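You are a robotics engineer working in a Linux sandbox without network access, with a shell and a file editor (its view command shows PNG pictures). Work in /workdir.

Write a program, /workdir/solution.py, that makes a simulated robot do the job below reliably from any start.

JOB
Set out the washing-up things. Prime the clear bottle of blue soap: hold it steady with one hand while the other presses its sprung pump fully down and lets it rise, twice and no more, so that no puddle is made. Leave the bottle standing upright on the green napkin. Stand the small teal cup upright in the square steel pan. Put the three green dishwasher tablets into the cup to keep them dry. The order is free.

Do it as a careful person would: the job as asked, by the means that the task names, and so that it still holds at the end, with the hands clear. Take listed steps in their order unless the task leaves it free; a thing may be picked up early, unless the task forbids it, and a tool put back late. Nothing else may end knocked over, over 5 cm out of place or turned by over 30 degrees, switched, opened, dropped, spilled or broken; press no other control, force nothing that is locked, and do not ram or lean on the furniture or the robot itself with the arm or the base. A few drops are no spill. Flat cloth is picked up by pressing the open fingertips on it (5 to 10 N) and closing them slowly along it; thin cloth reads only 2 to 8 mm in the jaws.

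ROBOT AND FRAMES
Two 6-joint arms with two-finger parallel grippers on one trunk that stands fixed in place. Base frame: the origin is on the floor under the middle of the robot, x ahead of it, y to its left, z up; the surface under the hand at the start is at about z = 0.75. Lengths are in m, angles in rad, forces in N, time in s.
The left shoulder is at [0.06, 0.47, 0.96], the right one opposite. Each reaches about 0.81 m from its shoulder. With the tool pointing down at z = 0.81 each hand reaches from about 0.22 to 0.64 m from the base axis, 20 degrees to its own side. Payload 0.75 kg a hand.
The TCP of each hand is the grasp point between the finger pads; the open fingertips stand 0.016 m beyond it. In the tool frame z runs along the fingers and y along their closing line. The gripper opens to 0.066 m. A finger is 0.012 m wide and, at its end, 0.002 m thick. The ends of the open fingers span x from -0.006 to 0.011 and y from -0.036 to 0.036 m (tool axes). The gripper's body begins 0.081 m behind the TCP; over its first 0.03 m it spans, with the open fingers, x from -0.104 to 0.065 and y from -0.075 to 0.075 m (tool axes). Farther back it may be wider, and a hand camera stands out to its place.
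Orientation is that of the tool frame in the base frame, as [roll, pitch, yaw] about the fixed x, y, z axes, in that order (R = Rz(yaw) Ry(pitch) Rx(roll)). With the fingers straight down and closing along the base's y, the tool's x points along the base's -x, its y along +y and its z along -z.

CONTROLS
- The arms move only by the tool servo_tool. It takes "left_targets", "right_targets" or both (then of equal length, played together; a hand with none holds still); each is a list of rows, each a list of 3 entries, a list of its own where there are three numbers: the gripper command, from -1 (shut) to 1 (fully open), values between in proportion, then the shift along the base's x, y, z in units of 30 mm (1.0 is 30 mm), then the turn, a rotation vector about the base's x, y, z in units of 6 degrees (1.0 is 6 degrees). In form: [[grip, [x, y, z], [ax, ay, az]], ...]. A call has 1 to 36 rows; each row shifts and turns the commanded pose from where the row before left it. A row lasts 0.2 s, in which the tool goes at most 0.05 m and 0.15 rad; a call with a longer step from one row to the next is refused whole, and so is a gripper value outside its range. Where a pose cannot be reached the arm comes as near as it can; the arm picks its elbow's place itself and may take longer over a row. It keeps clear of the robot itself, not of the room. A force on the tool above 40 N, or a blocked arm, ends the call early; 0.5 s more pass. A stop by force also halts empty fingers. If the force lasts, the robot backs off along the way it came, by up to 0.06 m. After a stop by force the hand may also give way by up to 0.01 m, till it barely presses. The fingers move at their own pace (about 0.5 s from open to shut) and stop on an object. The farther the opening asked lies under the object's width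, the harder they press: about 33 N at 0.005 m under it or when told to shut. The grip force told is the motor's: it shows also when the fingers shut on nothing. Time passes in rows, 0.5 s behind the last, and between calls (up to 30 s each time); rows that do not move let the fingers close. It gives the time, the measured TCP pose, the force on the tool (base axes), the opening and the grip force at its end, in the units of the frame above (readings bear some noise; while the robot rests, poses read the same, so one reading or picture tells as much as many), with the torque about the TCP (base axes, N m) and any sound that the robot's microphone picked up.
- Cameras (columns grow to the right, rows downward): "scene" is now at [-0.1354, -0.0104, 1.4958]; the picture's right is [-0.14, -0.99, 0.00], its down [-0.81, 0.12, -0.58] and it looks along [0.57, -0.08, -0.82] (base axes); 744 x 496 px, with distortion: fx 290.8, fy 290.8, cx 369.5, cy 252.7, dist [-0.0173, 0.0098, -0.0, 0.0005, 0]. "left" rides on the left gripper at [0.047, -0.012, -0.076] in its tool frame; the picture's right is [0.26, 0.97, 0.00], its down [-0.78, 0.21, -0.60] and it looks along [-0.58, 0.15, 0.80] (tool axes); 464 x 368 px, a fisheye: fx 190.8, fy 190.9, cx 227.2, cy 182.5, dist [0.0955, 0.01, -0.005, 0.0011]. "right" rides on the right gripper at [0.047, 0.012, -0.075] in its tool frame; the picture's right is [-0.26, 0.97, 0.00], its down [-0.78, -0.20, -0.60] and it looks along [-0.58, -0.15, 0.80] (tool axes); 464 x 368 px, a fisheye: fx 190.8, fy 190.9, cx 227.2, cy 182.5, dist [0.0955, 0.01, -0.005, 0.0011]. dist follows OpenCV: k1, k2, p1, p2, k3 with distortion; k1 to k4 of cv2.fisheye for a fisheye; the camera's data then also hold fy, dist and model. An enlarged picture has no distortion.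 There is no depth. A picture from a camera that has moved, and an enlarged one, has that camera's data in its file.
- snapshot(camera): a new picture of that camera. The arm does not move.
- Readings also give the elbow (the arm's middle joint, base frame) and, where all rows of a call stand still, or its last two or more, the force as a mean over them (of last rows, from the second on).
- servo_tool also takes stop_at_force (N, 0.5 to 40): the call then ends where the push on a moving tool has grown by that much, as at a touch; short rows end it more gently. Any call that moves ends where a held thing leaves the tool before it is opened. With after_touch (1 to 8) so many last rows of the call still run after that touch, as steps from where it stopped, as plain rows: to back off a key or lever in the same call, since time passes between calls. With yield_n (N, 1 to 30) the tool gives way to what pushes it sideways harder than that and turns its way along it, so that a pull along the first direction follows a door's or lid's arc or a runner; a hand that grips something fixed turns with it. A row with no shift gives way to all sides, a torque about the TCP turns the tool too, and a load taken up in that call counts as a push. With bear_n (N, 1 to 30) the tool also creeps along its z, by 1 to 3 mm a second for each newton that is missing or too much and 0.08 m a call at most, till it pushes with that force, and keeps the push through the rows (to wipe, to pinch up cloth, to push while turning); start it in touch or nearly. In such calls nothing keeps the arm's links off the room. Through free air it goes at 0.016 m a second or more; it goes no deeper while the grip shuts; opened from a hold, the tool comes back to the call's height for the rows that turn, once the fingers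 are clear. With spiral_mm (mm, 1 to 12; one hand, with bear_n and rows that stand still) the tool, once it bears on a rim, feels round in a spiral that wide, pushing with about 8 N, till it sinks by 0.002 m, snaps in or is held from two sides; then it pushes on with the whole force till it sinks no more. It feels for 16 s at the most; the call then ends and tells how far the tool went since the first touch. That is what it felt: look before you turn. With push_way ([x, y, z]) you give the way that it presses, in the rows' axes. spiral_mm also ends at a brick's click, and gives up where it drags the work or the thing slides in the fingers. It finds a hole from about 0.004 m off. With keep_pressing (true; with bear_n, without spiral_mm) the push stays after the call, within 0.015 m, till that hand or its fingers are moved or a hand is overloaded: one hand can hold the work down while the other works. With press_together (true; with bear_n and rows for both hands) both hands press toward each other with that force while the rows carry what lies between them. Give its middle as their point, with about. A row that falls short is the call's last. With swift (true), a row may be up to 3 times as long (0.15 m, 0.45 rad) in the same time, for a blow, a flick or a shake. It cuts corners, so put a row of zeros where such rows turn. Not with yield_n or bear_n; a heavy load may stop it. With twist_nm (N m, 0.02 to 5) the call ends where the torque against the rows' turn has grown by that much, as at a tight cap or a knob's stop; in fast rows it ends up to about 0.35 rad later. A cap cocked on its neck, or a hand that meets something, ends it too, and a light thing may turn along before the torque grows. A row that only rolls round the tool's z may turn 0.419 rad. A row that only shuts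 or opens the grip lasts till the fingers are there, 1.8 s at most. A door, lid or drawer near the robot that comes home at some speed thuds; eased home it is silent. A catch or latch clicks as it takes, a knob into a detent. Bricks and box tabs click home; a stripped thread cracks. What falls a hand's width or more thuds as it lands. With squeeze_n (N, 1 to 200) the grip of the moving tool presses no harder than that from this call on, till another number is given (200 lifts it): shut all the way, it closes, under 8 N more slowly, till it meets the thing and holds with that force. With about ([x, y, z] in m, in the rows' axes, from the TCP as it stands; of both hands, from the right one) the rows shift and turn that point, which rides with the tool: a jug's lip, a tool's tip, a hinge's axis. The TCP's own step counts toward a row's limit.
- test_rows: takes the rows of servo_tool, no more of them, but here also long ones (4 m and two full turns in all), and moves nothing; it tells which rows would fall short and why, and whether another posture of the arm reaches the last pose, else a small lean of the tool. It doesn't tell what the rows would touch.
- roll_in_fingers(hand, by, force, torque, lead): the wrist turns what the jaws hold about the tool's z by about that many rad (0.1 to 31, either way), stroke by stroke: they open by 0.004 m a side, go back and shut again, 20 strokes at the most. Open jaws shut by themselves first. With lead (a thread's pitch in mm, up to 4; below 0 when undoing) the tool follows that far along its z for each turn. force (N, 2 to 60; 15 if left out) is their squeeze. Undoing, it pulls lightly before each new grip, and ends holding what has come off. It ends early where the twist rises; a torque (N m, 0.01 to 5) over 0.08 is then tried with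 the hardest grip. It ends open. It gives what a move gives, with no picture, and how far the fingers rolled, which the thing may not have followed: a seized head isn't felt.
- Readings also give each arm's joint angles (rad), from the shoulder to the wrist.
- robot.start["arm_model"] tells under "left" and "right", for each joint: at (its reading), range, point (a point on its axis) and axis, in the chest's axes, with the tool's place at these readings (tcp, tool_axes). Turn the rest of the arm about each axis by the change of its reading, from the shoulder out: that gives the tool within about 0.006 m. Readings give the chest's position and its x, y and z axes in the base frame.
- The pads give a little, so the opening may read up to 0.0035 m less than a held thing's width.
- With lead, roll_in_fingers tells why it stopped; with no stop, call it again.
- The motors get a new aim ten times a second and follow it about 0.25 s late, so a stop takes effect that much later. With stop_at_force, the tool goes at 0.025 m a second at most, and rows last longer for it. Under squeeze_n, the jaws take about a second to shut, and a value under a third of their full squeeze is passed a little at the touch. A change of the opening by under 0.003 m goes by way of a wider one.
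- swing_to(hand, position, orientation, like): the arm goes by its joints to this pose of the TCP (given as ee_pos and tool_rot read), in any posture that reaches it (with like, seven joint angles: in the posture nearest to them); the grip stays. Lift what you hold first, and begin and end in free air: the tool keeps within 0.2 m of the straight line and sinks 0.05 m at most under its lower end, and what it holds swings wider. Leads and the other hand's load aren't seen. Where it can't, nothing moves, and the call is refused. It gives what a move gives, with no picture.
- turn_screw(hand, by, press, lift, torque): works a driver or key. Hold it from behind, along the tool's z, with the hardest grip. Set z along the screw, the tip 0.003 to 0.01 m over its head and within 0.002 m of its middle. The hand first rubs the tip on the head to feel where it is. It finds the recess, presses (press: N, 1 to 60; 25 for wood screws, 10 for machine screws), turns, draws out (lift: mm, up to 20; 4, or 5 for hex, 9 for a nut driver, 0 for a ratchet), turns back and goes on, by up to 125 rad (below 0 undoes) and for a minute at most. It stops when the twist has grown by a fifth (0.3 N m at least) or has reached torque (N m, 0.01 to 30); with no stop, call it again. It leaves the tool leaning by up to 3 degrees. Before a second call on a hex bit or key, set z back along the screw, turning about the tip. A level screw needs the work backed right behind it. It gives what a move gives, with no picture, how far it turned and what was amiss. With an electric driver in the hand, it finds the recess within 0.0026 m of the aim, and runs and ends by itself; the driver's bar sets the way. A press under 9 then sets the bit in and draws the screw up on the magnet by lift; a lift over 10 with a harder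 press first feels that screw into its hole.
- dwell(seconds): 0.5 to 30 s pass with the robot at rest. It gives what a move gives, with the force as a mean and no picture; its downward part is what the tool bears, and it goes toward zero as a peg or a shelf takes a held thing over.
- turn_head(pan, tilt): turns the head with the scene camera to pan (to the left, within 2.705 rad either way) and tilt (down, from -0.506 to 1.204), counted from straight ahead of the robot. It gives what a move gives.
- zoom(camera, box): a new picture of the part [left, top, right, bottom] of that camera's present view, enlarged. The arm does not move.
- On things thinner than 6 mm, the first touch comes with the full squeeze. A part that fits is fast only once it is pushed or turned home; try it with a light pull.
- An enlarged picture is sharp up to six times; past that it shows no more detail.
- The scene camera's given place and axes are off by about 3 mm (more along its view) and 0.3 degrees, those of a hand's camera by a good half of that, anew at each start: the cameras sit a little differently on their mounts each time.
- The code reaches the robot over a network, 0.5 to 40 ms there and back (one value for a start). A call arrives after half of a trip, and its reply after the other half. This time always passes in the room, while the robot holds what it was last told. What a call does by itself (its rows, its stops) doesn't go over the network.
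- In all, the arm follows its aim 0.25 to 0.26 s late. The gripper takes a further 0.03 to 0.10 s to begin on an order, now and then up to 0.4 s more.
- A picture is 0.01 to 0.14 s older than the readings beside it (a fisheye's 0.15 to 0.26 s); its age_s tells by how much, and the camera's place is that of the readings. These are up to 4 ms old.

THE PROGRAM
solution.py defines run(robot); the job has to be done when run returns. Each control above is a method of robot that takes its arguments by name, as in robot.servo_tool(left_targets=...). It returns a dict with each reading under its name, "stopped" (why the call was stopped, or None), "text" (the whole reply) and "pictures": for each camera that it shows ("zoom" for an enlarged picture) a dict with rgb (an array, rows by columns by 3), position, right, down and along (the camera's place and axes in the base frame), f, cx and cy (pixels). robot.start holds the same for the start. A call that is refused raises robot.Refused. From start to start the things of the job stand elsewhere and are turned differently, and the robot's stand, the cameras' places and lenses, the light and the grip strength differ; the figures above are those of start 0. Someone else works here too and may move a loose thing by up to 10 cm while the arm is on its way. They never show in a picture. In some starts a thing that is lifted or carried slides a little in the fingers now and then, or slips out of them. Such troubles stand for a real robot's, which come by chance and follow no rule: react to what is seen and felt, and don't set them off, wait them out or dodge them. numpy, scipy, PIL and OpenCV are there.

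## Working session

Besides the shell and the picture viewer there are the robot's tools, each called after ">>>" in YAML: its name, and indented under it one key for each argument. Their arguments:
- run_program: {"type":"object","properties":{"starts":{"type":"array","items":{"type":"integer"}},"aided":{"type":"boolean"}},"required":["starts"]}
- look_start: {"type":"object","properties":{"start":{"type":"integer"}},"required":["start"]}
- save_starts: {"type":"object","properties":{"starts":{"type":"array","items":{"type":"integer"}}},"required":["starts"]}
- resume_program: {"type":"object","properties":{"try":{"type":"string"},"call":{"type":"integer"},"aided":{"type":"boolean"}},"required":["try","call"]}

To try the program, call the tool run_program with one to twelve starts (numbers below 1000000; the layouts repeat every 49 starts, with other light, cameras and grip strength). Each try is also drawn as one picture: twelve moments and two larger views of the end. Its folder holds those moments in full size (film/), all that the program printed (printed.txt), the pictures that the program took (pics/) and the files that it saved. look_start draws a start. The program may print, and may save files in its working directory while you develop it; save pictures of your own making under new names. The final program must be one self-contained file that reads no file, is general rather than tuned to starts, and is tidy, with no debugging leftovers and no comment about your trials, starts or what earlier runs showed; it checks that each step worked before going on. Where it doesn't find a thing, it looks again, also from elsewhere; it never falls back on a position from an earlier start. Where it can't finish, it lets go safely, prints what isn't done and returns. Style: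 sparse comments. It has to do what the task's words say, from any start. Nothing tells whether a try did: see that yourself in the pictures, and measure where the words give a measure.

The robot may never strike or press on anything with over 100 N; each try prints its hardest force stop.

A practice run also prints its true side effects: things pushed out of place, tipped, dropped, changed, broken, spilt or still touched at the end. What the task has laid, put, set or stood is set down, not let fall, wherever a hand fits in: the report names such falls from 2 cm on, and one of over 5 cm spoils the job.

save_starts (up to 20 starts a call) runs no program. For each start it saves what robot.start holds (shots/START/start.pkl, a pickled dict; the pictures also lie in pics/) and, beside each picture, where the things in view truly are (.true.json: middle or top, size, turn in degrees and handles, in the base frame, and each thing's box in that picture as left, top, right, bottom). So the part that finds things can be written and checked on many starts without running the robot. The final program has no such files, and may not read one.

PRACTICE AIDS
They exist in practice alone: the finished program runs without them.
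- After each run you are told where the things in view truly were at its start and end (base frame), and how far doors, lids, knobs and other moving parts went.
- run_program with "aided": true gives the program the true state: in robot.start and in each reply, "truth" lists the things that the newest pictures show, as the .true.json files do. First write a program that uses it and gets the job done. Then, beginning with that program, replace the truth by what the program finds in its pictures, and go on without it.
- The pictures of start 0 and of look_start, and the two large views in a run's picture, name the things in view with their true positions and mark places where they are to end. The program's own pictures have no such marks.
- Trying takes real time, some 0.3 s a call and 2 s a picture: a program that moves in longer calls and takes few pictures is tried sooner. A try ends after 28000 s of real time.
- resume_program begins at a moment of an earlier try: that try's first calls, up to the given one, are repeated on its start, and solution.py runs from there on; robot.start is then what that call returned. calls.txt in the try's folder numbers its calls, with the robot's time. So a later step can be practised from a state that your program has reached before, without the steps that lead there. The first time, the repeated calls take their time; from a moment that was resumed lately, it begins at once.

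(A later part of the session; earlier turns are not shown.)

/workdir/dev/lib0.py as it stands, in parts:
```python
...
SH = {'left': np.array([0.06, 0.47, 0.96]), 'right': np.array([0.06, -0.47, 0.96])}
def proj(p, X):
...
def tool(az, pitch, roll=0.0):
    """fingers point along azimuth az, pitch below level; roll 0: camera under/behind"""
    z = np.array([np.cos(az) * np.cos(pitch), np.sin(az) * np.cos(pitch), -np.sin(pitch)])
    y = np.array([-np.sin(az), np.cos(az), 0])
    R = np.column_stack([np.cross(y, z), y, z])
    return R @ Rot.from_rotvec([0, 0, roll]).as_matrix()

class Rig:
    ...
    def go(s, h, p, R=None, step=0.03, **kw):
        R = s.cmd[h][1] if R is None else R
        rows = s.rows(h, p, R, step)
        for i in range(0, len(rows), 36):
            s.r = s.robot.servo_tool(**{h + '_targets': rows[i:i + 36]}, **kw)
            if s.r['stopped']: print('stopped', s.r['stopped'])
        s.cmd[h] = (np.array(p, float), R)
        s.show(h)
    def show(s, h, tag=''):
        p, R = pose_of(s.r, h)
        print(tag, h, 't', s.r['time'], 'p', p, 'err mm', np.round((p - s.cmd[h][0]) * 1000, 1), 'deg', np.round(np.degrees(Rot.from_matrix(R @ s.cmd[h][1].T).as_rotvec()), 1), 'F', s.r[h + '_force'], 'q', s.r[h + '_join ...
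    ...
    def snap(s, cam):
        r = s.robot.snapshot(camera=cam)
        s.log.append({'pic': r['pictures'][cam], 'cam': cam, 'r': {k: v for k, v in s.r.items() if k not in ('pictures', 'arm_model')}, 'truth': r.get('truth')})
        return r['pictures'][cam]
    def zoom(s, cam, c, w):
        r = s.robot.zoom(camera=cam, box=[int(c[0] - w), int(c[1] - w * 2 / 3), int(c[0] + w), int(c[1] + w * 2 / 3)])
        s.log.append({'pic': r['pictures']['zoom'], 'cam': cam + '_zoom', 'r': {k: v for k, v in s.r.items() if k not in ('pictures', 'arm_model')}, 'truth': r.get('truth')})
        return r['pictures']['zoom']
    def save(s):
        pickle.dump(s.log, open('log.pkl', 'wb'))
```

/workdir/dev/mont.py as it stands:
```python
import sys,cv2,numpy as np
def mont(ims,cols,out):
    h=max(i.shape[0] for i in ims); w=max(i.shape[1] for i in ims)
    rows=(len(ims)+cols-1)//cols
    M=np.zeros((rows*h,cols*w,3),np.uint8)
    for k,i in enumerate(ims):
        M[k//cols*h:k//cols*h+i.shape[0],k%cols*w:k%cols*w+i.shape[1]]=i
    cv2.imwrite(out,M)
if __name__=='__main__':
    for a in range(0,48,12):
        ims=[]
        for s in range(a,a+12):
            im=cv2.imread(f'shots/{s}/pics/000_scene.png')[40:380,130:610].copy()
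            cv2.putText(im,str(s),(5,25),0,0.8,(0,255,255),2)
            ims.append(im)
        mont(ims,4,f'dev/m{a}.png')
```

```bash
cd /workdir; head -16 runs/005_start0/printed.txt; cat runs/005_start0/calls.txt | tail -16; ls runs/005_start0/pics; python3 - <<'E'
import sys; sys.path.insert(0,'dev')
from mont import mont
import cv2,glob
mont([cv2.imread(f) for f in sorted(glob.glob('runs/005_start0/pics/*zoom.png'))],2,'dev/v.png')
E
```

```text
 right t 2.5 p [ 0.2639 -0.3689  1.1337] err mm [3.9 1.1 3.7] deg [0.3 0.1 0.1] F [10.3, 7.0, 8.4] q [0.461, -0.398, 0.0, 1.719, -0.002, 1.829, 0.457] w 0.066
 left t 3.3 p [0.3051 0.1815 1.1002] err mm [0.1 0.3 0. ] deg [ 0.1 -0.1 -0. ] F [0.4, -0.4, 0.2] q [0.869, 0.084, 0.0, 1.332, -0.003, 1.738, 0.866] w 0.066
 left t 4.0 p [0.3051 0.1816 1.1002] err mm [0.1 0.4 0. ] deg [ 0.1 -0.1 -0. ] F [0.3, 0.0, 1.1] q [0.869, 0.084, 0.0, 1.332, -0.003, 1.738, 0.866] w 0.066
 left t 4.7 p [0.3052 0.1815 1.1003] err mm [-1.8  0.3  0.1] deg [ 0.1 -0.1 -0. ] F [-8.0, 8.4, -8.2] q [0.869, 0.084, 0.0, 1.332, -0.003, 1.738, 0.866] w 0.066
 left t 5.4 p [0.3065 0.1827 1.1004] err mm [-2.5  1.5  0.2] deg [ 0.1 -0.2 -0. ] F [-9.3, 9.8, -7.7] q [0.864, 0.084, 0.0, 1.332, -0.003, 1.738, 0.86] w 0.066
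 left t 6.2 p [0.3086 0.1824 1.1013] err mm [-2.4  1.2  1.1] deg [-0.1 -0.3  0. ] F [-10.3, 10.2, -9.9] q [0.86, 0.087, 0.0, 1.325, -0.003, 1.738, 0.857] w 0.066
 left t 6.9 p [0.3111 0.1821 1.1019] err mm [-1.9  0.9  1.7] deg [-0.2 -0.4  0. ] F [-10.7, 10.5, -9.6] q [0.855, 0.093, 0.0, 1.316, -0.003, 1.74, 0.852] w 0.066
 left t 7.6 p [0.3115 0.1825 1.1017] err mm [-1.5  1.3  3.5] deg [-0.2 -0.4  0.1] F [-1.4, 0.9, 2.3] q [0.855, 0.094, 0.0, 1.314, -0.003, 1.74, 0.852] w 0.066
 left t 8.3 p [0.3125 0.1815 1.1009] err mm [-0.5  0.3  4.7] deg [-0.3 -0.5  0.1] F [2.0, -3.2, 8.0] q [0.853, 0.094, 0.0, 1.318, -0.003, 1.731, 0.852] w 0.066
 left t 9.1 p [0.3125 0.1814 1.0986] err mm [-0.5  0.2  4.4] deg [-0.3 -0.5  0.1] F [2.3, -3.0, 7.5] q [0.853, 0.094, 0.0, 1.325, -0.003, 1.726, 0.852] w 0.066
 left t 9.8 p [0.3125 0.1817 1.0961] err mm [-0.5  0.5  3.9] deg [-0.2 -0.4  0.1] F [3.3, -4.5, 6.8] q [0.853, 0.094, 0.0, 1.333, -0.003, 1.721, 0.852] w 0.066
 left t 10.5 p [0.3125 0.1817 1.0958] err mm [-0.5  0.5  1.6] deg [-0.2 -0.4  0.1] F [-2.6, 1.6, -2.3] q [0.853, 0.094, 0.0, 1.335, -0.003, 1.719, 0.852] w 0.066
 left t 11.2 p [0.3119 0.1823 1.096 ] err mm [-1.1  1.1 -0.2] deg [ 0.1 -0.1  0.1] F [-8.9, 8.3, -8.4] q [0.853, 0.094, 0.0, 1.333, -0.003, 1.726, 0.852] w 0.066
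 left t 11.9 p [0.3118 0.1825 1.0985] err mm [-1.2  1.3  0.3] deg [-0.  -0.2  0.1] F [-9.1, 9.5, -9.1] q [0.853, 0.094, 0.0, 1.325, -0.003, 1.733, 0.852] w 0.066
 left t 12.7 p [0.3113 0.1827 1.0998] err mm [-1.7  1.5 -0.4] deg [ 0.1 -0.2  0.1] F [-8.2, 9.2, -9.8] q [0.853, 0.094, 0.0, 1.321, -0.003, 1.738, 0.852] w 0.066
every row is in reach
13 11.2 s servo_tool
14 11.9 s servo_tool
15 12.7 s servo_tool
16 12.7 s test_rows
17 16.0 s swing_to
18 16.0 s zoom
19 17.2 s servo_tool
20 17.2 s zoom
21 18.8 s servo_tool
22 20.6 s swing_to
23 20.6 s zoom
24 21.8 s servo_tool
25 21.8 s zoom
26 23.6 s servo_tool
27 23.6 s snapshot
28 23.6 s snapshot
000_left.json
000_left.png
000_right.json
000_right.png
000_scene.json
000_scene.png
021_zoom.json
021_zoom.png
023_zoom.json
023_zoom.png
026_zoom.json
026_zoom.png
029_zoom.json
029_zoom.png
031_scene.json
031_scene.png
032_left.json
032_left.png
```

View /workdir/dev/v.png

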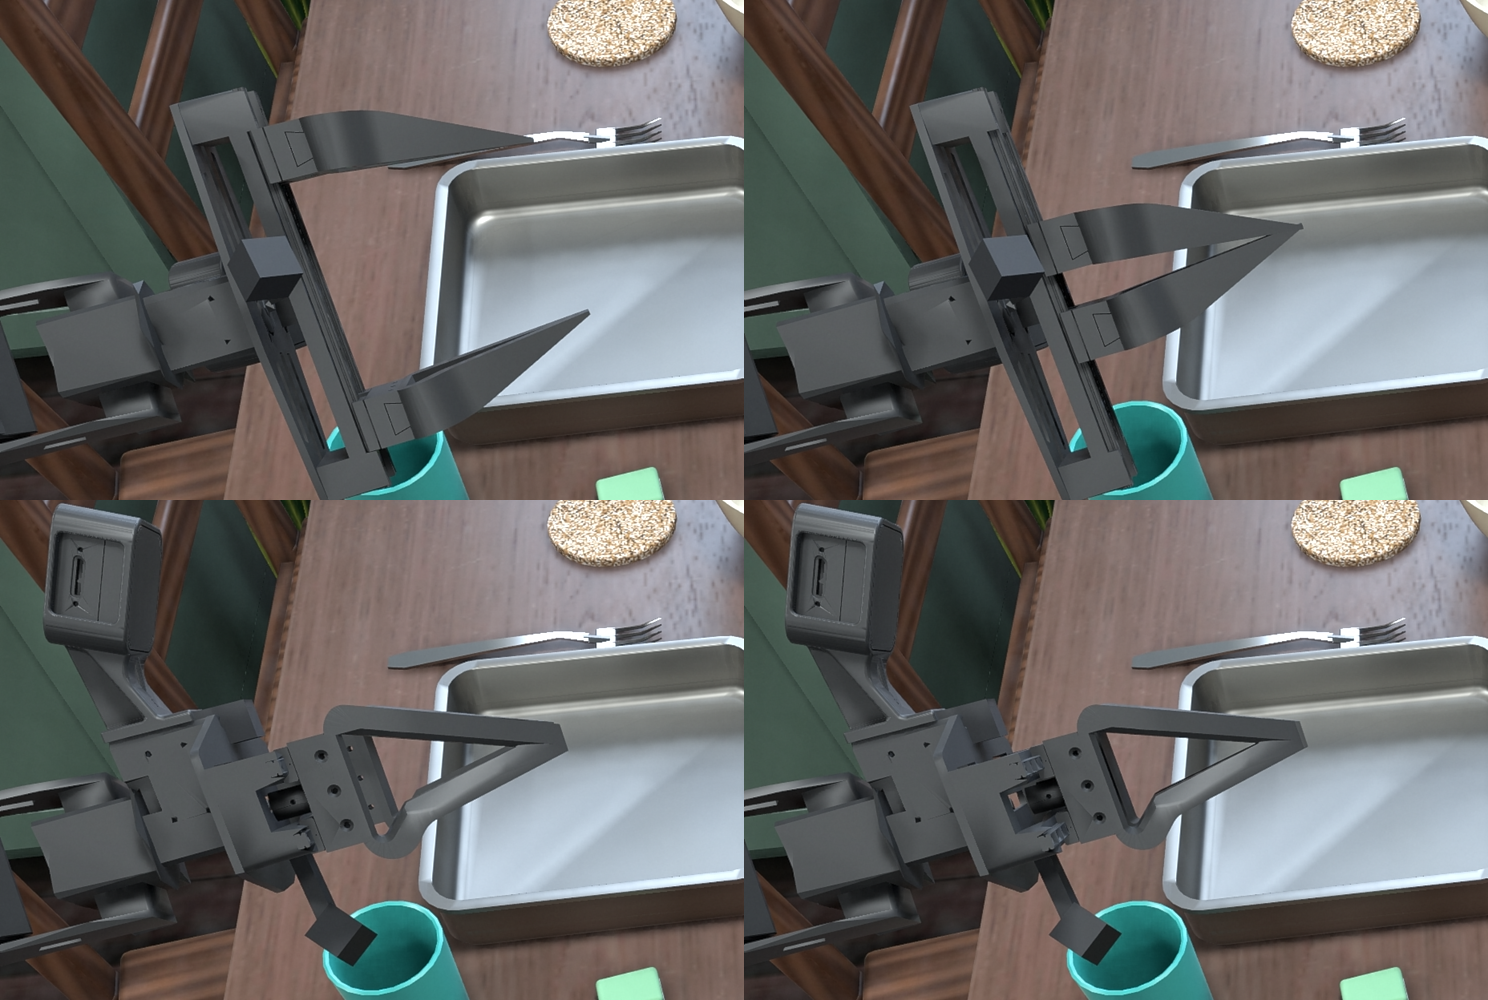

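```bash
cd /workdir; cat shots/0/pics/000_left.true.json; echo; python3 - <<'E'
import sys; sys.path.insert(0,'dev')
from lib0 import *
from mont import mont
import json
ims=[]
for s in (0,5):
  st=pickle.load(open(f'shots/{s}/start.pkl','rb'))
  for c in ('left','right'):
    p=st['pictures'][c] if 'pictures' in st else st[c]
    im=cv2.resize(p['rgb'][:,:,::-1],None,fx=2,fy=2,interpolation=cv2.INTER_CUBIC).copy()
    for t in json.load(open(f'shots/{s}/pics/000_{c}.true.json'))['things']:
        if 'box' in t:
            b=(np.array(t['box'])*2).astype(int); cv2.rectangle(im,tuple(b[:2]),tuple(b[2:]),(255,0,255),1)
        for X in t.get('corners',[])+([t['centre']] if 'centre' in t else []):
            u=proj(p,X)*2; cv2.circle(im,(int(u[0]),int(u[1])),3,(0,0,255),-1)
    ims.append(im)
mont(ims,2,'dev/v.png')
E
```

```text
{"time_s": 0.0, "things": [{"name": "hand soap bottle", "centre": [0.389, -0.027, 0.828], "size": [0.078, 0.078, 0.157], "yaw": 178.0, "tilt": 0, "foot_top_z": [0.75, 0.907], "box": [64, 80, 138, 136]}, {"name": "hand soap pump", "centre": [0.389, -0.023, 0.928], "handles": [[0.389, -0.027, 0.944]], "moves": "slides", "axis": [0.0, 0.0, -1.0], "now": -0.0, "shut_open": [0.0, 0.013], "box": [54, 110, 107, 141]}, {"name": "green napkin", "centre": [0.52, -0.26, 0.75], "corners": [[0.392, -0.43, 0.75], [0.689, -0.388, 0.75], [0.647, -0.091, 0.75], [0.35, -0.133, 0.75]], "top_z": 0.753, "own_corners": [[0.647, -0.091, 0.75], [0.35, -0.133, 0.75], [0.392, -0.43, 0.75], [0.689, -0.388, 0.75]], "lies_open": 1.0, "box": [-12, 62, 90, 151]}, {"name": "brush cup", "centre": [0.4, 0.25, 0.788], "size": [0.064, 0.061, 0.075], "yaw": 180.0, "tilt": 0, "foot_top_z": [0.75, 0.825], "box": [225, 114, 257, 153]}, {"name": "cakepan", "top": [0.55, 0.14, 0.754],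 "size": [0.194, 0.194], "yaw": 180.0}, {"name": "dishwasher tablet", "centre": [0.396, 0.129, 0.758], "size": [0.036, 0.026, 0.016], "yaw": -81.0, "tilt": 0, "foot_top_z": [0.75, 0.766], "box": [177, 108, 195, 121]}, {"name": "dishwasher tablet", "centre": [0.312, 0.131, 0.758], "size": [0.036, 0.026, 0.016], "yaw": -93.0, "tilt": 0, "foot_top_z": [0.75, 0.766], "box": [183, 67, 204, 86]}, {"name": "dishwasher tablet", "centre": [0.299, 0.016, 0.758], "size": [0.036, 0.026, 0.016], "yaw": -5.0, "tilt": 0, "foot_top_z": [0.75, 0.766], "box": [130, 49, 149, 73]}, {"name": "cake pan", "centre": [0.55, 0.14, 0.772], "size": [0.2, 0.2, 0.045], "yaw": 180.0, "tilt": 0, "foot_top_z": [0.75, 0.795], "box": [140, 132, 230, 215]}, {"name": "bunch of keys", "centre": [0.4, -0.28, 0.754], "size": [0.07, 0.064, 0.007], "yaw": -150.0, "tilt": 4, "foot_top_z": [0.748, 0.76], "box": [18, 78, 46, 113]}]}
```

View /workdir/dev/v.png

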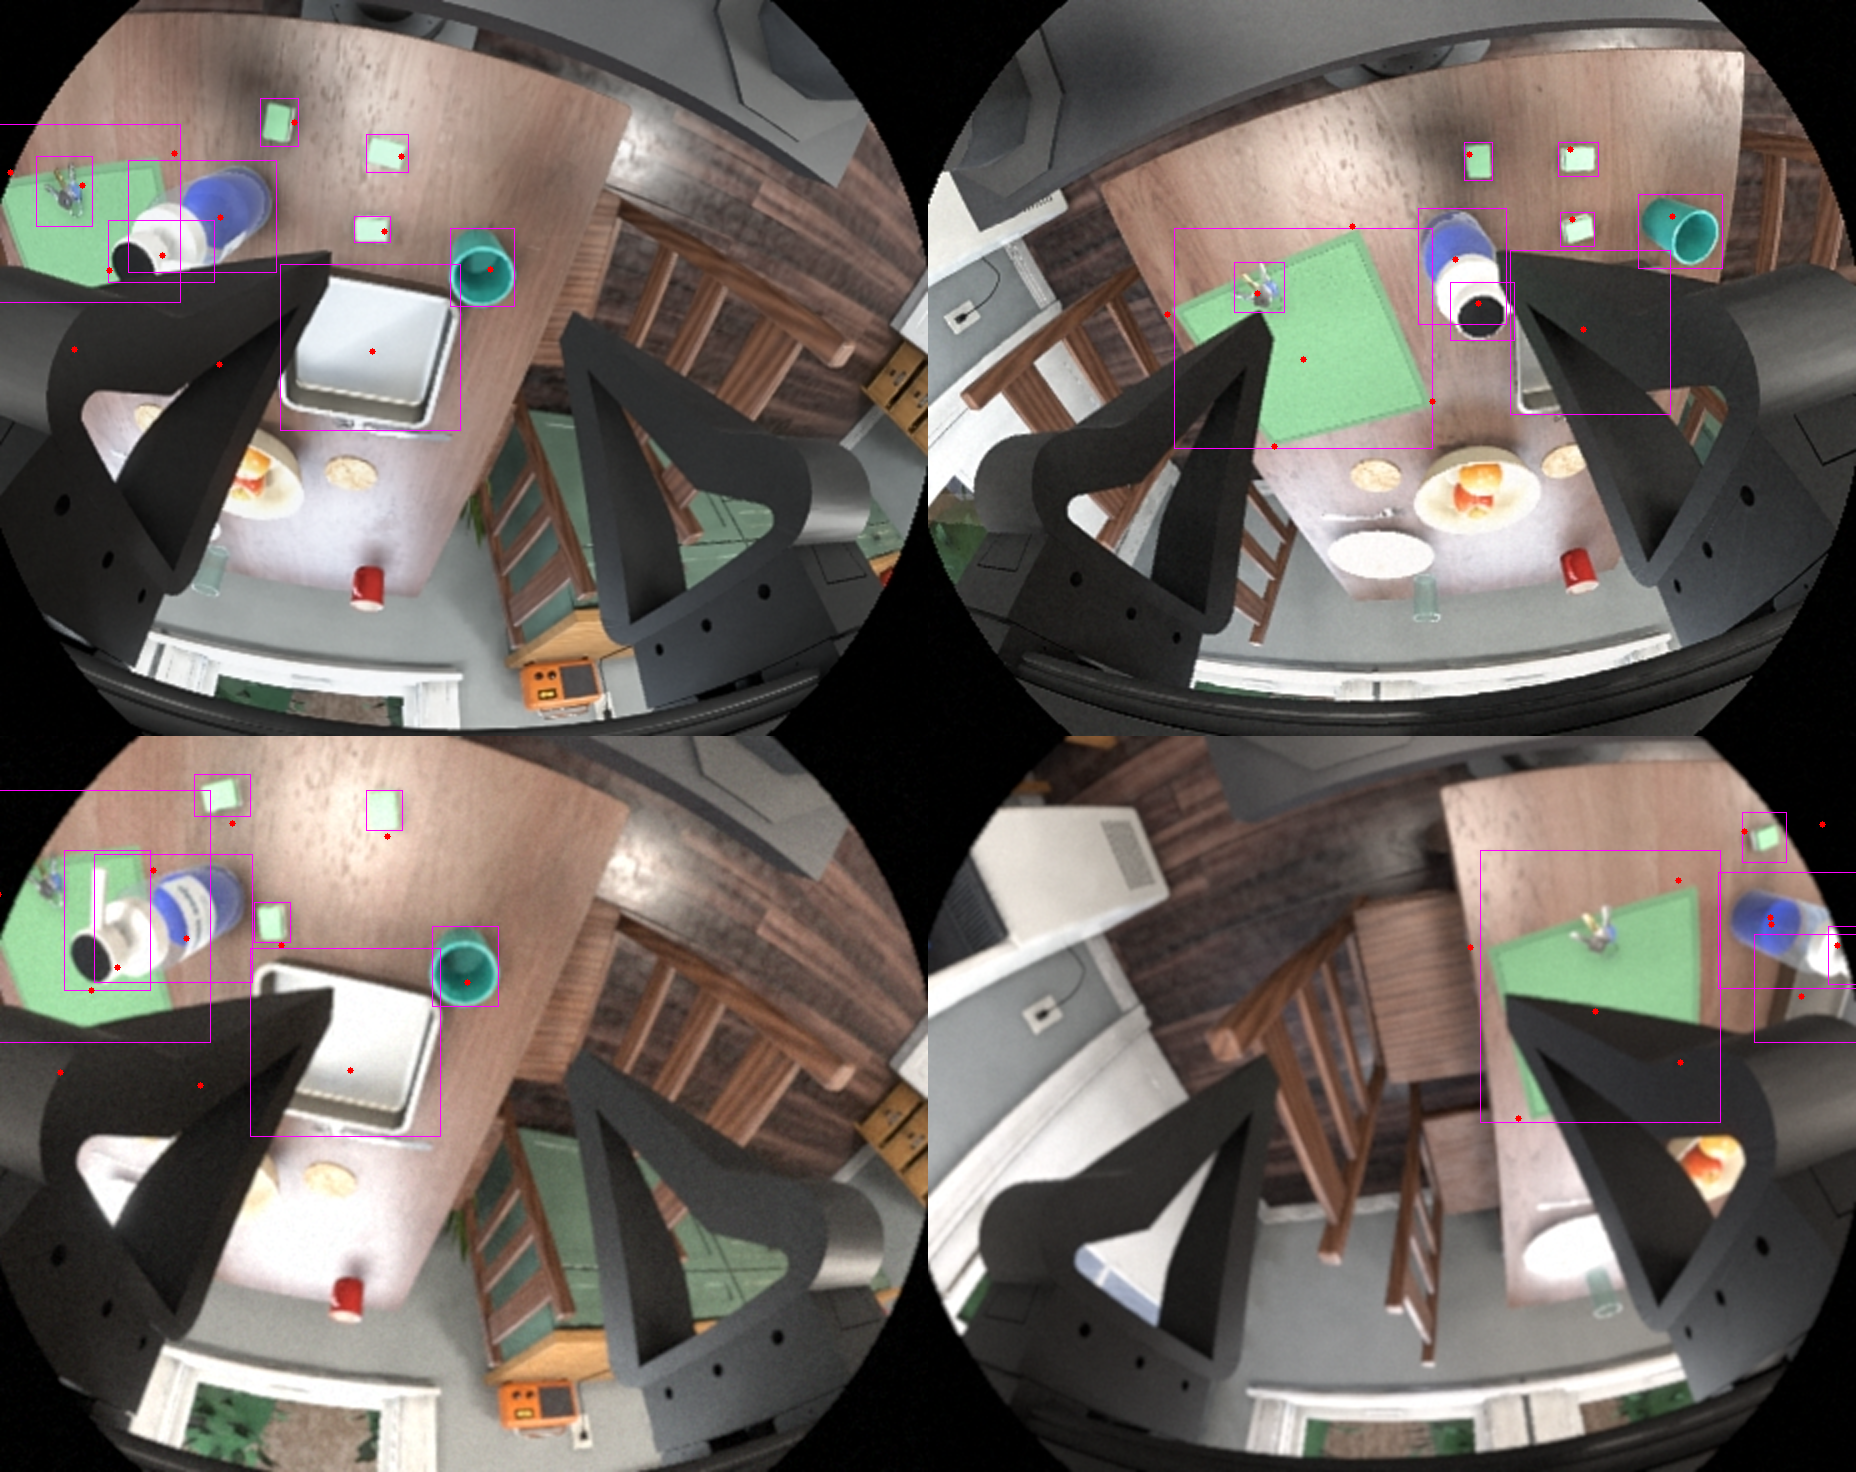

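```bash
cd /workdir; cat > dev/pnp.py <<'E'
import numpy as np, json, pickle, itertools
from scipy.spatial.transform import Rotation as Rot
from scipy.optimize import least_squares
def projn(p, X, R=None, c=None):
    R = np.column_stack([p['right'],p['down'],p['along']]) if R is None else R
    c = p['position'] if c is None else c
    d=(np.atleast_2d(X)-c)@R
    x,y,z=d.T
    if p.get('model')=='fisheye':
        r=np.hypot(x,y); th=np.arctan2(r,z); k=p['dist']
        td=th*(1+k[0]*th**2+k[1]*th**4+k[2]*th**6+k[3]*th**8)
        return np.column_stack([p['cx']+p['f']*td*x/r,p['cy']+p['fy']*td*y/r])
    x=x/z;y=y/z
    if p.get('model')=='radial':
        k1,k2,p1,p2,k3=p['dist']; r2=x*x+y*y; s=1+k1*r2+k2*r2**2+k3*r2**3
        x,y=x*s+2*p1*x*y+p2*(r2+2*x*x), y*s+p1*(r2+2*y*y)+2*p2*x*y
    return np.column_stack([p['cx']+p['f']*x,p['cy']+p.get('fy',p['f'])*y])
def corners(t):
    S=np.array(list(itertools.product([-.5,.5],repeat=3)))*t['size']
    return S@Rot.from_euler('z',t['yaw'],degrees=True).as_matrix().T+t['centre']
def orth(p):
    U,_,V=np.linalg.svd(np.column_stack([p['right'],p['down'],p['along']])); return U@V
def true_pose(p,things,verbose=False):
    items=[]
    for t in things:
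        if 'box' not in t: continue
        if 'size' in t and 'centre' in t and t.get('tilt',0)==0: items.append((t['name'],corners(t),np.array(t['box'],float)))
    if len(items)<2: return None
    R0=orth(p)
    def res(x):
        R=Rot.from_rotvec(x[:3]).as_matrix()@R0; c=p['position']+x[3:]
        o=[]
        for n,X,b in items:
            u=projn(p,X,R,c); o.append(np.r_[u.min(0),u.max(0)]-b)
        return np.concatenate(o+[x[3:]/0.03])
    s=least_squares(res,np.zeros(6),loss='soft_l1',f_scale=0.5,x_scale=[1,1,1,.3,.3,.3])
    r=s.fun[:-3]
    if verbose:
        for k,(n,_,_) in enumerate(items): print('   ',n,np.round(r[4*k:4*k+4],1))
    return Rot.from_rotvec(s.x[:3]).as_matrix()@R0,p['position']+s.x[3:],s.x,np.median(np.abs(r)),len(items)
def tool_err(p,tp,tcp):
    dR=Rot.from_rotvec(tp[2][:3]).as_matrix()
    return tp[1]+dR@(np.array(tcp)-p['position'])-tcp
if __name__=='__main__':
    np.set_printoptions(precision=1,suppress=True,linewidth=200)
    for s in range(24):
        st=pickle.load(open(f'shots/{s}/start.pkl','rb'))
        o=[]
        for c in ('scene','left','right'):
            p=st['pictures'][c]
            tp=true_pose(p,json.load(open(f'shots/{s}/pics/000_{c}.true.json'))['things'],s==0)
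            if tp is None: continue
            o.append(f"{c} rot {np.degrees(tp[2][:3])} "+(f"tcp {tool_err(p,tp,st[c+'_ee_pos'])*1000}" if c!='scene' else f'{tp[2][3:]*1000}')+f" r {tp[3]:.2f} n{tp[4]}")
        print(s,' | '.join(o))
E
python3 dev/pnp.py
```

```text
    hand soap bottle [-0.7 -4.   0.9  2.4]
    brush cup [ 0.2 -1.7  0.7  0.8]
    dishwasher tablet [-0.6 -0.4  0.2 -0.2]
    dishwasher tablet [ 0.2 -1.1 -0.3  0. ]
    dishwasher tablet [-0.3  0.3 -0.2  0.8]
    cake pan [ 1.6 -0.  -0.9  0.5]
    hand soap bottle [-1.6  0.3  1.   6.9]
    brush cup [-4.5 -3.9  2.2 -0.2]
    dishwasher tablet [ 0.2 -0.2 -1.   0.1]
    dishwasher tablet [ 0.4  2.  -0.7 -0.5]
    dishwasher tablet [ 2.9  2.8  1.3 -1.3]
    cake pan [-0.1 -3.  -1.5  0.3]
    hand soap bottle [-1.  -1.7  2.5  4. ]
    brush cup [ 0.9  0.1 -0.4 -0.6]
    dishwasher tablet [-0.1  0.7  0.5 -0.9]
    dishwasher tablet [ 0.7  2.2 -1.9 -2. ]
    dishwasher tablet [ 0.4  0.9 -0.3 -0.7]
    cake pan [-0.2  3.7 -0.2 -0.3]
0 scene rot [-1.6  2.2  0.1] [21.9 20.4 31.2] r 0.57 n6 | left rot [ 3.3  4.6 -0.4] tcp [26.1 -3.9 19.1] r 1.16 n6 | right rot [-3.5  2.9  1.4] tcp [11.2 13.  19.5] r 0.71 n6
1 scene rot [-3.9  2.1 -0.9] [15.9 61.9 39.3] r 0.49 n6 | left rot [ 1.   1.8 -1. ] tcp [10.8 -0.7  8.3] r 0.50 n5 | right rot [-3.7 -1.4  1.4] tcp [ 1.1 36.5 19.7] r 0.56 n6
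2 scene rot [-2.   2.2  0. ] [21.4 22.1 40.8] r 0.50 n6 | left rot [ 0.1  5.  -4.3] tcp [15.4 18.6  4.2] r 0.78 n6 | right rot [-7.2  2.9 -4.5] tcp [15.4 37.9 28.7] r 0.87 n6
3 scene rot [-0.6  2.  -0.6] [20.  11.  24.1] r 0.72 n5 | left rot [ 3.2 -1.2 -0.5] tcp [14.4  2.2  2.9] r 1.06 n6 | right rot [-3.   5.2  0.4] tcp [ 9.  17.5 23.7] r 0.72 n6
4 scene rot [-2.4  1.4 -0.3] [12.8 35.6 19.7] r 0.72 n6 | left rot [ 3.4  3.5 -2.2] tcp [ 8.7  6.5 10. ] r 0.46 n6 | right rot [-3.8 -0.6 -1.3] tcp [ 0.3 28.6 18. ] r 1.19 n6
5 scene rot [ 0.1  2.3 -0.3] [18.  -3.9 31.7] r 0.94 n6 | left rot [3.1 1.  1.9] tcp [27.1 -7.6 12.6] r 1.28 n6 | right rot [-2.7 -8.6  2.5] tcp [-30.4 -10.3   3.2] r 0.88 n3
6 scene rot [-3.9  2.4 -2.2] [ 7.5 66.2 56.4] r 0.36 n4 | left rot [-4.   6.2  0.3] tcp [34.8 14.5 36.4] r 1.44 n5 | right rot [-9.5 14.6  1.7] tcp [121.   50.7  78.8] r 1.44 n5
7 scene rot [-1.   0.9  0.9] [10.3  4.2 21.5] r 0.56 n6 | left rot [1.4 3.3 2.5] tcp [18.9 -0.8 19.2] r 0.77 n6 | right rot [-5.8 -2.1 -2.8] tcp [ 4.5 17.3  9.3] r 0.62 n6
8 scene rot [-4.1  1.4 -1.5] [ 9.1 59.2 29.8] r 0.51 n6 | left rot [3.1 1.4 3.3] tcp [11.4 -0.3  8.1] r 0.41 n5 | right rot [-7.5  1.5 -5.1] tcp [ 3.4 28.4 24.7] r 1.36 n6
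9 scene rot [-2.2  1.  -0.5] [-3.6 41.2 36.4] r 0.53 n5 | left rot [ 1.6 -1.1 -1. ] tcp [-12.5  -8.   10.5] r 0.71 n5 | right rot [-3.1  7.2  0. ] tcp [ 5.3 30.  50. ] r 0.53 n4
10 scene rot [-0.5  2.2  0.4] [ 8.6  0.7 42.2] r 0.49 n5 | left rot [-0.3  1.6  1.4] tcp [-10.   -6.8  15.1] r 0.65 n4 | right rot [ -7.8 -10.1  -3.2] tcp [-75.6  33.5  10.6] r 1.11 n5
11 scene rot [-1.4  1.1 -0.5] [ 8.3 19.8 26.8] r 0.70 n6 | left rot [4.5 2.4 4.2] tcp [24.  -9.7  7.2] r 0.91 n5 | right rot [-5.1 -0.5  1.8] tcp [-0.9 12.6 15.8] r 0.74 n6
12 scene rot [-2.4  1.4 -0.7] [10.9 32.6 27.6] r 0.70 n6 | left rot [-0.3  1.9  0.2] tcp [7.4 6.  9.2] r 0.86 n6 | right rot [-5.1  2.5  2.5] tcp [20.   6.6 25.7] r 0.71 n6
13 scene rot [-4.7  1.4 -0.5] [ 5.1 63.2 46.7] r 0.42 n5 | left rot [ 0.   0.3 -2.2] tcp [-5.9  4.8  6.2] r 0.65 n4 | right rot [-4.2 -0.5 -4. ] tcp [-10.7  35.5  30.2] r 0.94 n5
14 scene rot [-5.   1.  -2.8] [-1.8 84.1 21.4] r 0.74 n5 | left rot [1.1 5.9 1.8] tcp [ 21.2 -11.4  28.8] r 0.53 n5 | right rot [-4.   6.4  0.5] tcp [ 5.8 32.5 49.8] r 0.61 n5
15 scene rot [-4.4  1.2 -1.1] [10.2 62.5 28.9] r 0.61 n6 | left rot [ 0.2  4.6 -5.1] tcp [ 7.6  1.9 12.4] r 0.57 n6
16 scene rot [-0.5  1.1 -0.1] [ 4.7  5.8 32.3] r 0.84 n5 | left rot [ 3.6 -3.1  0.5] tcp [-48.2 -24.7  -0.2] r 0.47 n5 | right rot [-0.2 -1.9 -0.9] tcp [-22.7  19.5  12.7] r 0.60 n5
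17 scene rot [-0.8  1.6  0.2] [11.2  3.4 36.8] r 0.44 n5 | left rot [1.  0.4 4.4] tcp [-4.5 -8.2 13.9] r 0.47 n4 | right rot [-3.3  0.6 -0.8] tcp [-1.6 16.1 20.8] r 0.39 n5
18 scene rot [-4.3  1.5 -0.8] [14.5 60.4 30.3] r 0.73 n6 | left rot [-0.6  3.6 -0.2] tcp [11.9 34.2 12.8] r 0.95 n6 | right rot [-4.7  1.4 -2.5] tcp [-2.9 17.2 13.5] r 0.85 n6
19 scene rot [-3.5  1.9 -1.3] [13.2 59.  34.5] r 0.54 n6 | left rot [1.2 3.6 1.7] tcp [  9.5 -10.9  13.3] r 0.29 n5 | right rot [-2.7  2.6  1.7] tcp [ 9.6 17.2 17.9] r 0.64 n6
20 scene rot [-1.7  2.1 -0.9] [19.2 28.1 37.8] r 0.56 n6 | left rot [-0.2  6.2 -0.2] tcp [ 15.1 -20.   18.6] r 0.58 n6 | right rot [-10.6 -26.   -6.4] tcp [-119.2   64.9  -36.1] r 1.42 n6
21 scene rot [-2.6  1.9 -0.2] [18.7 40.2 26.4] r 0.63 n6 | left rot [0.2 1.8 0.6] tcp [ 16.3 -10.9  21.5] r 0.53 n6 | right rot [-5.5  5.6 -1.1] tcp [22.8 10.5 27.8] r 1.09 n6
22 scene rot [0.7 2.3 0.2] [ 23.6 -12.7  35.5] r 0.91 n6 | left rot [-2.5  2.3  2.6] tcp [14.6  7.2  7. ] r 1.78 n6 | right rot [ 0.1  5.4 -0.4] tcp [ 2.1 23.2 28.5] r 0.54 n6
23 scene rot [0.6 2.  1. ] [ 14.8 -13.9  30.5] r 0.74 n6 | left rot [4.  3.4 0.8] tcp [23.2 -6.6 23.5] r 0.42 n6 | right rot [-3.8 -0.1  0.2] tcp [12.9 13.8 14.9] r 0.89 n6
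```

```bash
cd /workdir; cat > dev/e2.py <<'E'
def find(tr, n):
    return [t for t in tr if t['name'] == n]
def run(robot):
    g = Rig(robot)
    sc = robot.start['pictures']['scene']
    tr = robot.start['truth']
    B = np.array(find(tr, 'hand soap bottle')[0]['centre']); B[2] = 0.895
    C = np.array(find(tr, 'brush cup')[0]['centre'])
    T = find(tr, 'dishwasher tablet')
    g.go('right', [0.26, -0.37, 1.13])
    g.go('left', [0.28, 0.42, 1.10])
    g.zoom('scene', proj(sc, [0.45, 0, 0.76]), 130)
    g.zoom('scene', proj(sc, C), 60)
    g.zoom('scene', proj(sc, B - [0, 0, 0.04]), 62)
    for X, hs in ((C, (0.95, 0.88, 0.85)), (np.array(T[1]['centre']), (0.9, 0.84, 0.80))):
        az = np.arctan2(*(X - SH['left'])[1::-1])
        R = tool(az, np.pi / 2)
        g.go('left', [X[0], X[1], 1.0], R)
        for h in hs:
            g.go('left', [X[0], X[1], h], R)
            p = g.snap('left')
        g.zoom('left', proj(p, X), 100)
        g.go('left', [X[0], X[1], 1.0], R)
    g.go('left', [0.28, 0.42, 1.10])
    az = np.arctan2(*(B - SH['right'])[1::-1])
    u = np.array([np.cos(az), np.sin(az), 0])
    g.go('right', B - 0.18 * u + [0, 0, 0.15], tool(az, np.pi / 2))
    g.snap('right')
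    for pit, d, dz in ((45, 0.12, 0.1), (30, 0.08, 0.04), (0, 0.12, 0.05), (0, 0.07, 0.03), (10, 0.07, 0.01)):
        R = tool(az, np.radians(pit))
        g.go('right', B - d * u + [0, 0, dz], R)
        p = g.snap('right')
        g.zoom('right', proj(p, B), 90)
    g.snap('scene')
    g.save()
E
cat dev/lib0.py dev/e2.py > solution.py
```

```text
(no output)
```

>>> run_program:
  starts: [0]
  aided: true

```text
start 0: the program ran to its end; ended at 30 s after 42 calls; force stops 0; side effects: none; picture: runs/006_start0/film.png
truly, at the start (base frame, m): hand soap bottle middle [0.389, -0.027, 0.828], turned 178.0 degrees; hand soap pump middle [0.389, -0.023, 0.928], slid to -0.0 (shut 0.0, open 0.013); green napkin middle [0.52, -0.26, 0.75], its own corners [[0.647, -0.091, 0.75], [0.35, -0.133, 0.75], [0.392, -0.43, 0.75], [0.689, -0.388, 0.75]], 100% lying open; brush cup middle [0.4, 0.25, 0.788], turned 180.0 degrees; cakepan top [0.55, 0.14, 0.754], turned 180.0 degrees; dishwasher tablet middle [0.396, 0.129, 0.758], turned -81.0 degrees; dishwasher tablet middle [0.312, 0.131, 0.758], turned -93.0 degrees; dishwasher tablet middle [0.299, 0.016, 0.758], turned -5.0 degrees; cake pan middle [0.55, 0.14, 0.772], turned 180.0 degrees; bunch of keys middle [0.4, -0.28, 0.754], turned -150.0 degrees
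truly, at the end (base frame, m): hand soap bottle middle [0.389, -0.027, 0.828], turned 178.0 degrees; hand soap pump middle [0.389, -0.023, 0.928], slid to -0.0 (shut 0.0, open 0.013); green napkin middle [0.52, -0.26, 0.75], its own corners [[0.647, -0.091, 0.75], [0.35, -0.133, 0.75], [0.392, -0.43, 0.75], [0.689, -0.388, 0.75]], 100% lying open; brush cup middle [0.4, 0.25, 0.788], turned 180.0 degrees; cakepan top [0.55, 0.14, 0.754], turned 180.0 degrees; dishwasher tablet middle [0.396, 0.129, 0.758], turned -81.0 degrees; dishwasher tablet middle [0.312, 0.131, 0.758], turned -93.0 degrees; dishwasher tablet middle [0.299, 0.016, 0.758], turned -5.0 degrees; bunch of keys middle [0.4, -0.28, 0.754], turned -150.0 degrees; cake pan middle [0.55, 0.14, 0.772], turned 180.0 degrees
truly, parts that move: hand soap pump slides from 0 (shut) to 13 (open) mm: -0 at the start, -0 to -0 on the way, -0 at the end
1.67, 0.014, 1.274, -0.014] w 0.066
 left t 9.2 p [0.3988 0.2537 0.8868] err mm [-1.2  3.7  6.8] deg [-0.8  0.4  0.2] F [2.5, -0.8, 3.8] q [0.562, 0.278, 0.0, 1.799, 0.016, 1.063, -0.019] w 0.066
 left t 10.1 p [0.3994 0.2535 0.8577] err mm [-0.6  3.5  7.7] deg [-0.8  0.3  0.1] F [3.0, -1.1, 5.8] q [0.562, 0.328, 0.0, 1.834, 0.016, 0.977, -0.021] w 0.066
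 left t 11.8 p [0.3965 0.2537 0.988 ] err mm [ -3.5   3.7 -12. ] deg [ 0.4  2.3 -0.1] F [1.8, 1.8, -8.1] q [0.564, 0.182, 0.0, 1.58, 0.016, 1.417, -0.016] w 0.066
 left t 13.4 p [0.3118 0.1335 1.0007] err mm [-0.2  2.5  0.7] deg [-0.3  0.9  0.4] F [-10.0, 12.0, -5.7] q [0.922, 0.222, 0.0, 1.48, 0.016, 1.445, -0.007] w 0.066
 left t 14.7 p [0.3112 0.1331 0.9061] err mm [-0.8  2.1  6.1] deg [-0.6  0.6  0.4] F [1.6, -1.1, 5.1] q [0.923, 0.302, 0.0, 1.689, 0.016, 1.147, -0.009] w 0.066
 left t 15.8 p [0.31   0.1327 0.8468] err mm [-2.   1.7  6.8] deg [-0.6  0.5  0.2] F [2.0, -2.5, 5.3] q [0.927, 0.394, 0.0, 1.768, 0.017, 0.977, -0.012] w 0.066
 left t 16.8 p [0.3095 0.1334 0.8058] err mm [-2.5  2.4  5.8] deg [-0.6  0.6  0.1] F [1.7, -3.1, 5.4] q [0.925, 0.475, 0.0, 1.801, 0.019, 0.866, -0.017] w 0.066
 left t 18.8 p [0.3106 0.1326 0.9872] err mm [ -1.4   1.6 -12.8] deg [ 0.8  1.9 -0.1] F [0.5, -0.2, -6.7] q [0.923, 0.246, 0.0, 1.491, 0.017, 1.438, -0.014] w 0.066
 left t 21.5 p [0.2801 0.4185 1.0999] err mm [ 0.1 -1.5 -0.1] deg [-0.7  1.8  0.1] F [0.5, -0.9, -8.1] q [0.215, -0.412, 0.0, 1.845, 0.017, 1.737, -0.714] w 0.066
 right t 23.6 p [ 0.2796 -0.1784  1.0508] err mm [-2.1 -6.9  5.8] deg [ 0.1  1.2 -0.4] F [-8.6, -12.3, -6.9] q [0.916, 0.026, 0.0, 1.571, 0.017, 1.557, -0.01] w 0.066
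 right t 25.8 p [ 0.3166 -0.1245  0.991 ] err mm [-0.9 -1.2 -4. ] deg [-0.8  1.4  0.7] F [8.8, 14.3, 1.4] q [0.92, -0.124, 0.0, 2.14, 0.072, 0.37, -0.079] w 0.066
 right t 27.0 p [ 0.329  -0.1092  0.9729] err mm [-12.3 -18.   37.9] deg [-5.3  4.4  0.6] F [3.9, -1.1, 7.1] q [0.92, -0.054, 0.0, 2.225, 0.459, 0.049, -0.466] w 0.066
 right t 28.0 p [ 0.3288 -0.1088  0.9724] err mm [11.3 14.5 27.4] deg [-29.5  22.2   0.7] F [3.0, 1.6, 5.0] q [0.922, -0.052, 0.0, 2.227, 0.492, 0.047, -0.499] w 0.066
 right t 28.9 p [ 0.3546 -0.0744  0.947 ] err mm [ 7.3  8.8 22. ] deg [-30.5  22.9   0.6] F [-8.9, -10.4, 3.6] q [0.925, 0.124, 0.0, 2.091, 0.627, 0.028, -0.632] w 0.066
 right t 30.0 p [ 0.355  -0.0726  0.9463] err mm [ 7.7 10.6 41.3] deg [-22.4  16.8   0.7] F [-11.0, -9.2, 2.2] q [0.925, 0.129, 0.0, 2.086, 0.689, 0.024, -0.698] w 0.066
```

```bash
cd /workdir; ls runs/006_start0/pics/*.png | xargs -n1 basename | tr '\n' ' '; cat > dev/show.py <<'E'
import sys,glob,cv2,numpy as np,os
sys.path.insert(0,'/workdir/dev')
from mont import mont
# show.py run cols width pattern...
run=glob.glob(f'/workdir/runs/{sys.argv[1]}*')[0]; cols=int(sys.argv[2]); W=int(sys.argv[3])
fs=[]
for pat in sys.argv[4:]: fs+=sorted(glob.glob(f'{run}/{pat}'))
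ims=[]
for f in fs:
    im=cv2.imread(f); s=W/im.shape[1]; im=cv2.resize(im,None,fx=s,fy=s,interpolation=cv2.INTER_AREA if s<1 else cv2.INTER_CUBIC)
    cv2.putText(im,os.path.basename(f)[:-4],(4,14),0,0.5,(0,255,255),1); ims.append(im)
mont(ims,cols,'/workdir/dev/v.png'); print(len(ims))
E
python3 dev/show.py 006 4 464 'pics/0[0-9][1-9]_left.png' 'pics/0[1-9]0_left.png' 'pics/0[1-9]?_right.png'; cp dev/v.png dev/v1.png;  python3 dev/show.py 006 3 620 'pics/*zoom.png'
```

```text
000_left.png 000_right.png 000_scene.png 003_zoom.png 004_zoom.png 005_zoom.png 009_left.png 011_left.png 013_left.png 014_zoom.png 019_left.png 021_left.png 023_left.png 024_zoom.png 029_right.png 032_right.png 033_zoom.png 035_right.png 036_zoom.png 038_right.png 039_zoom.png 041_right.png 042_zoom.png 044_right.png 045_zoom.png 046_scene.png 12
10
```

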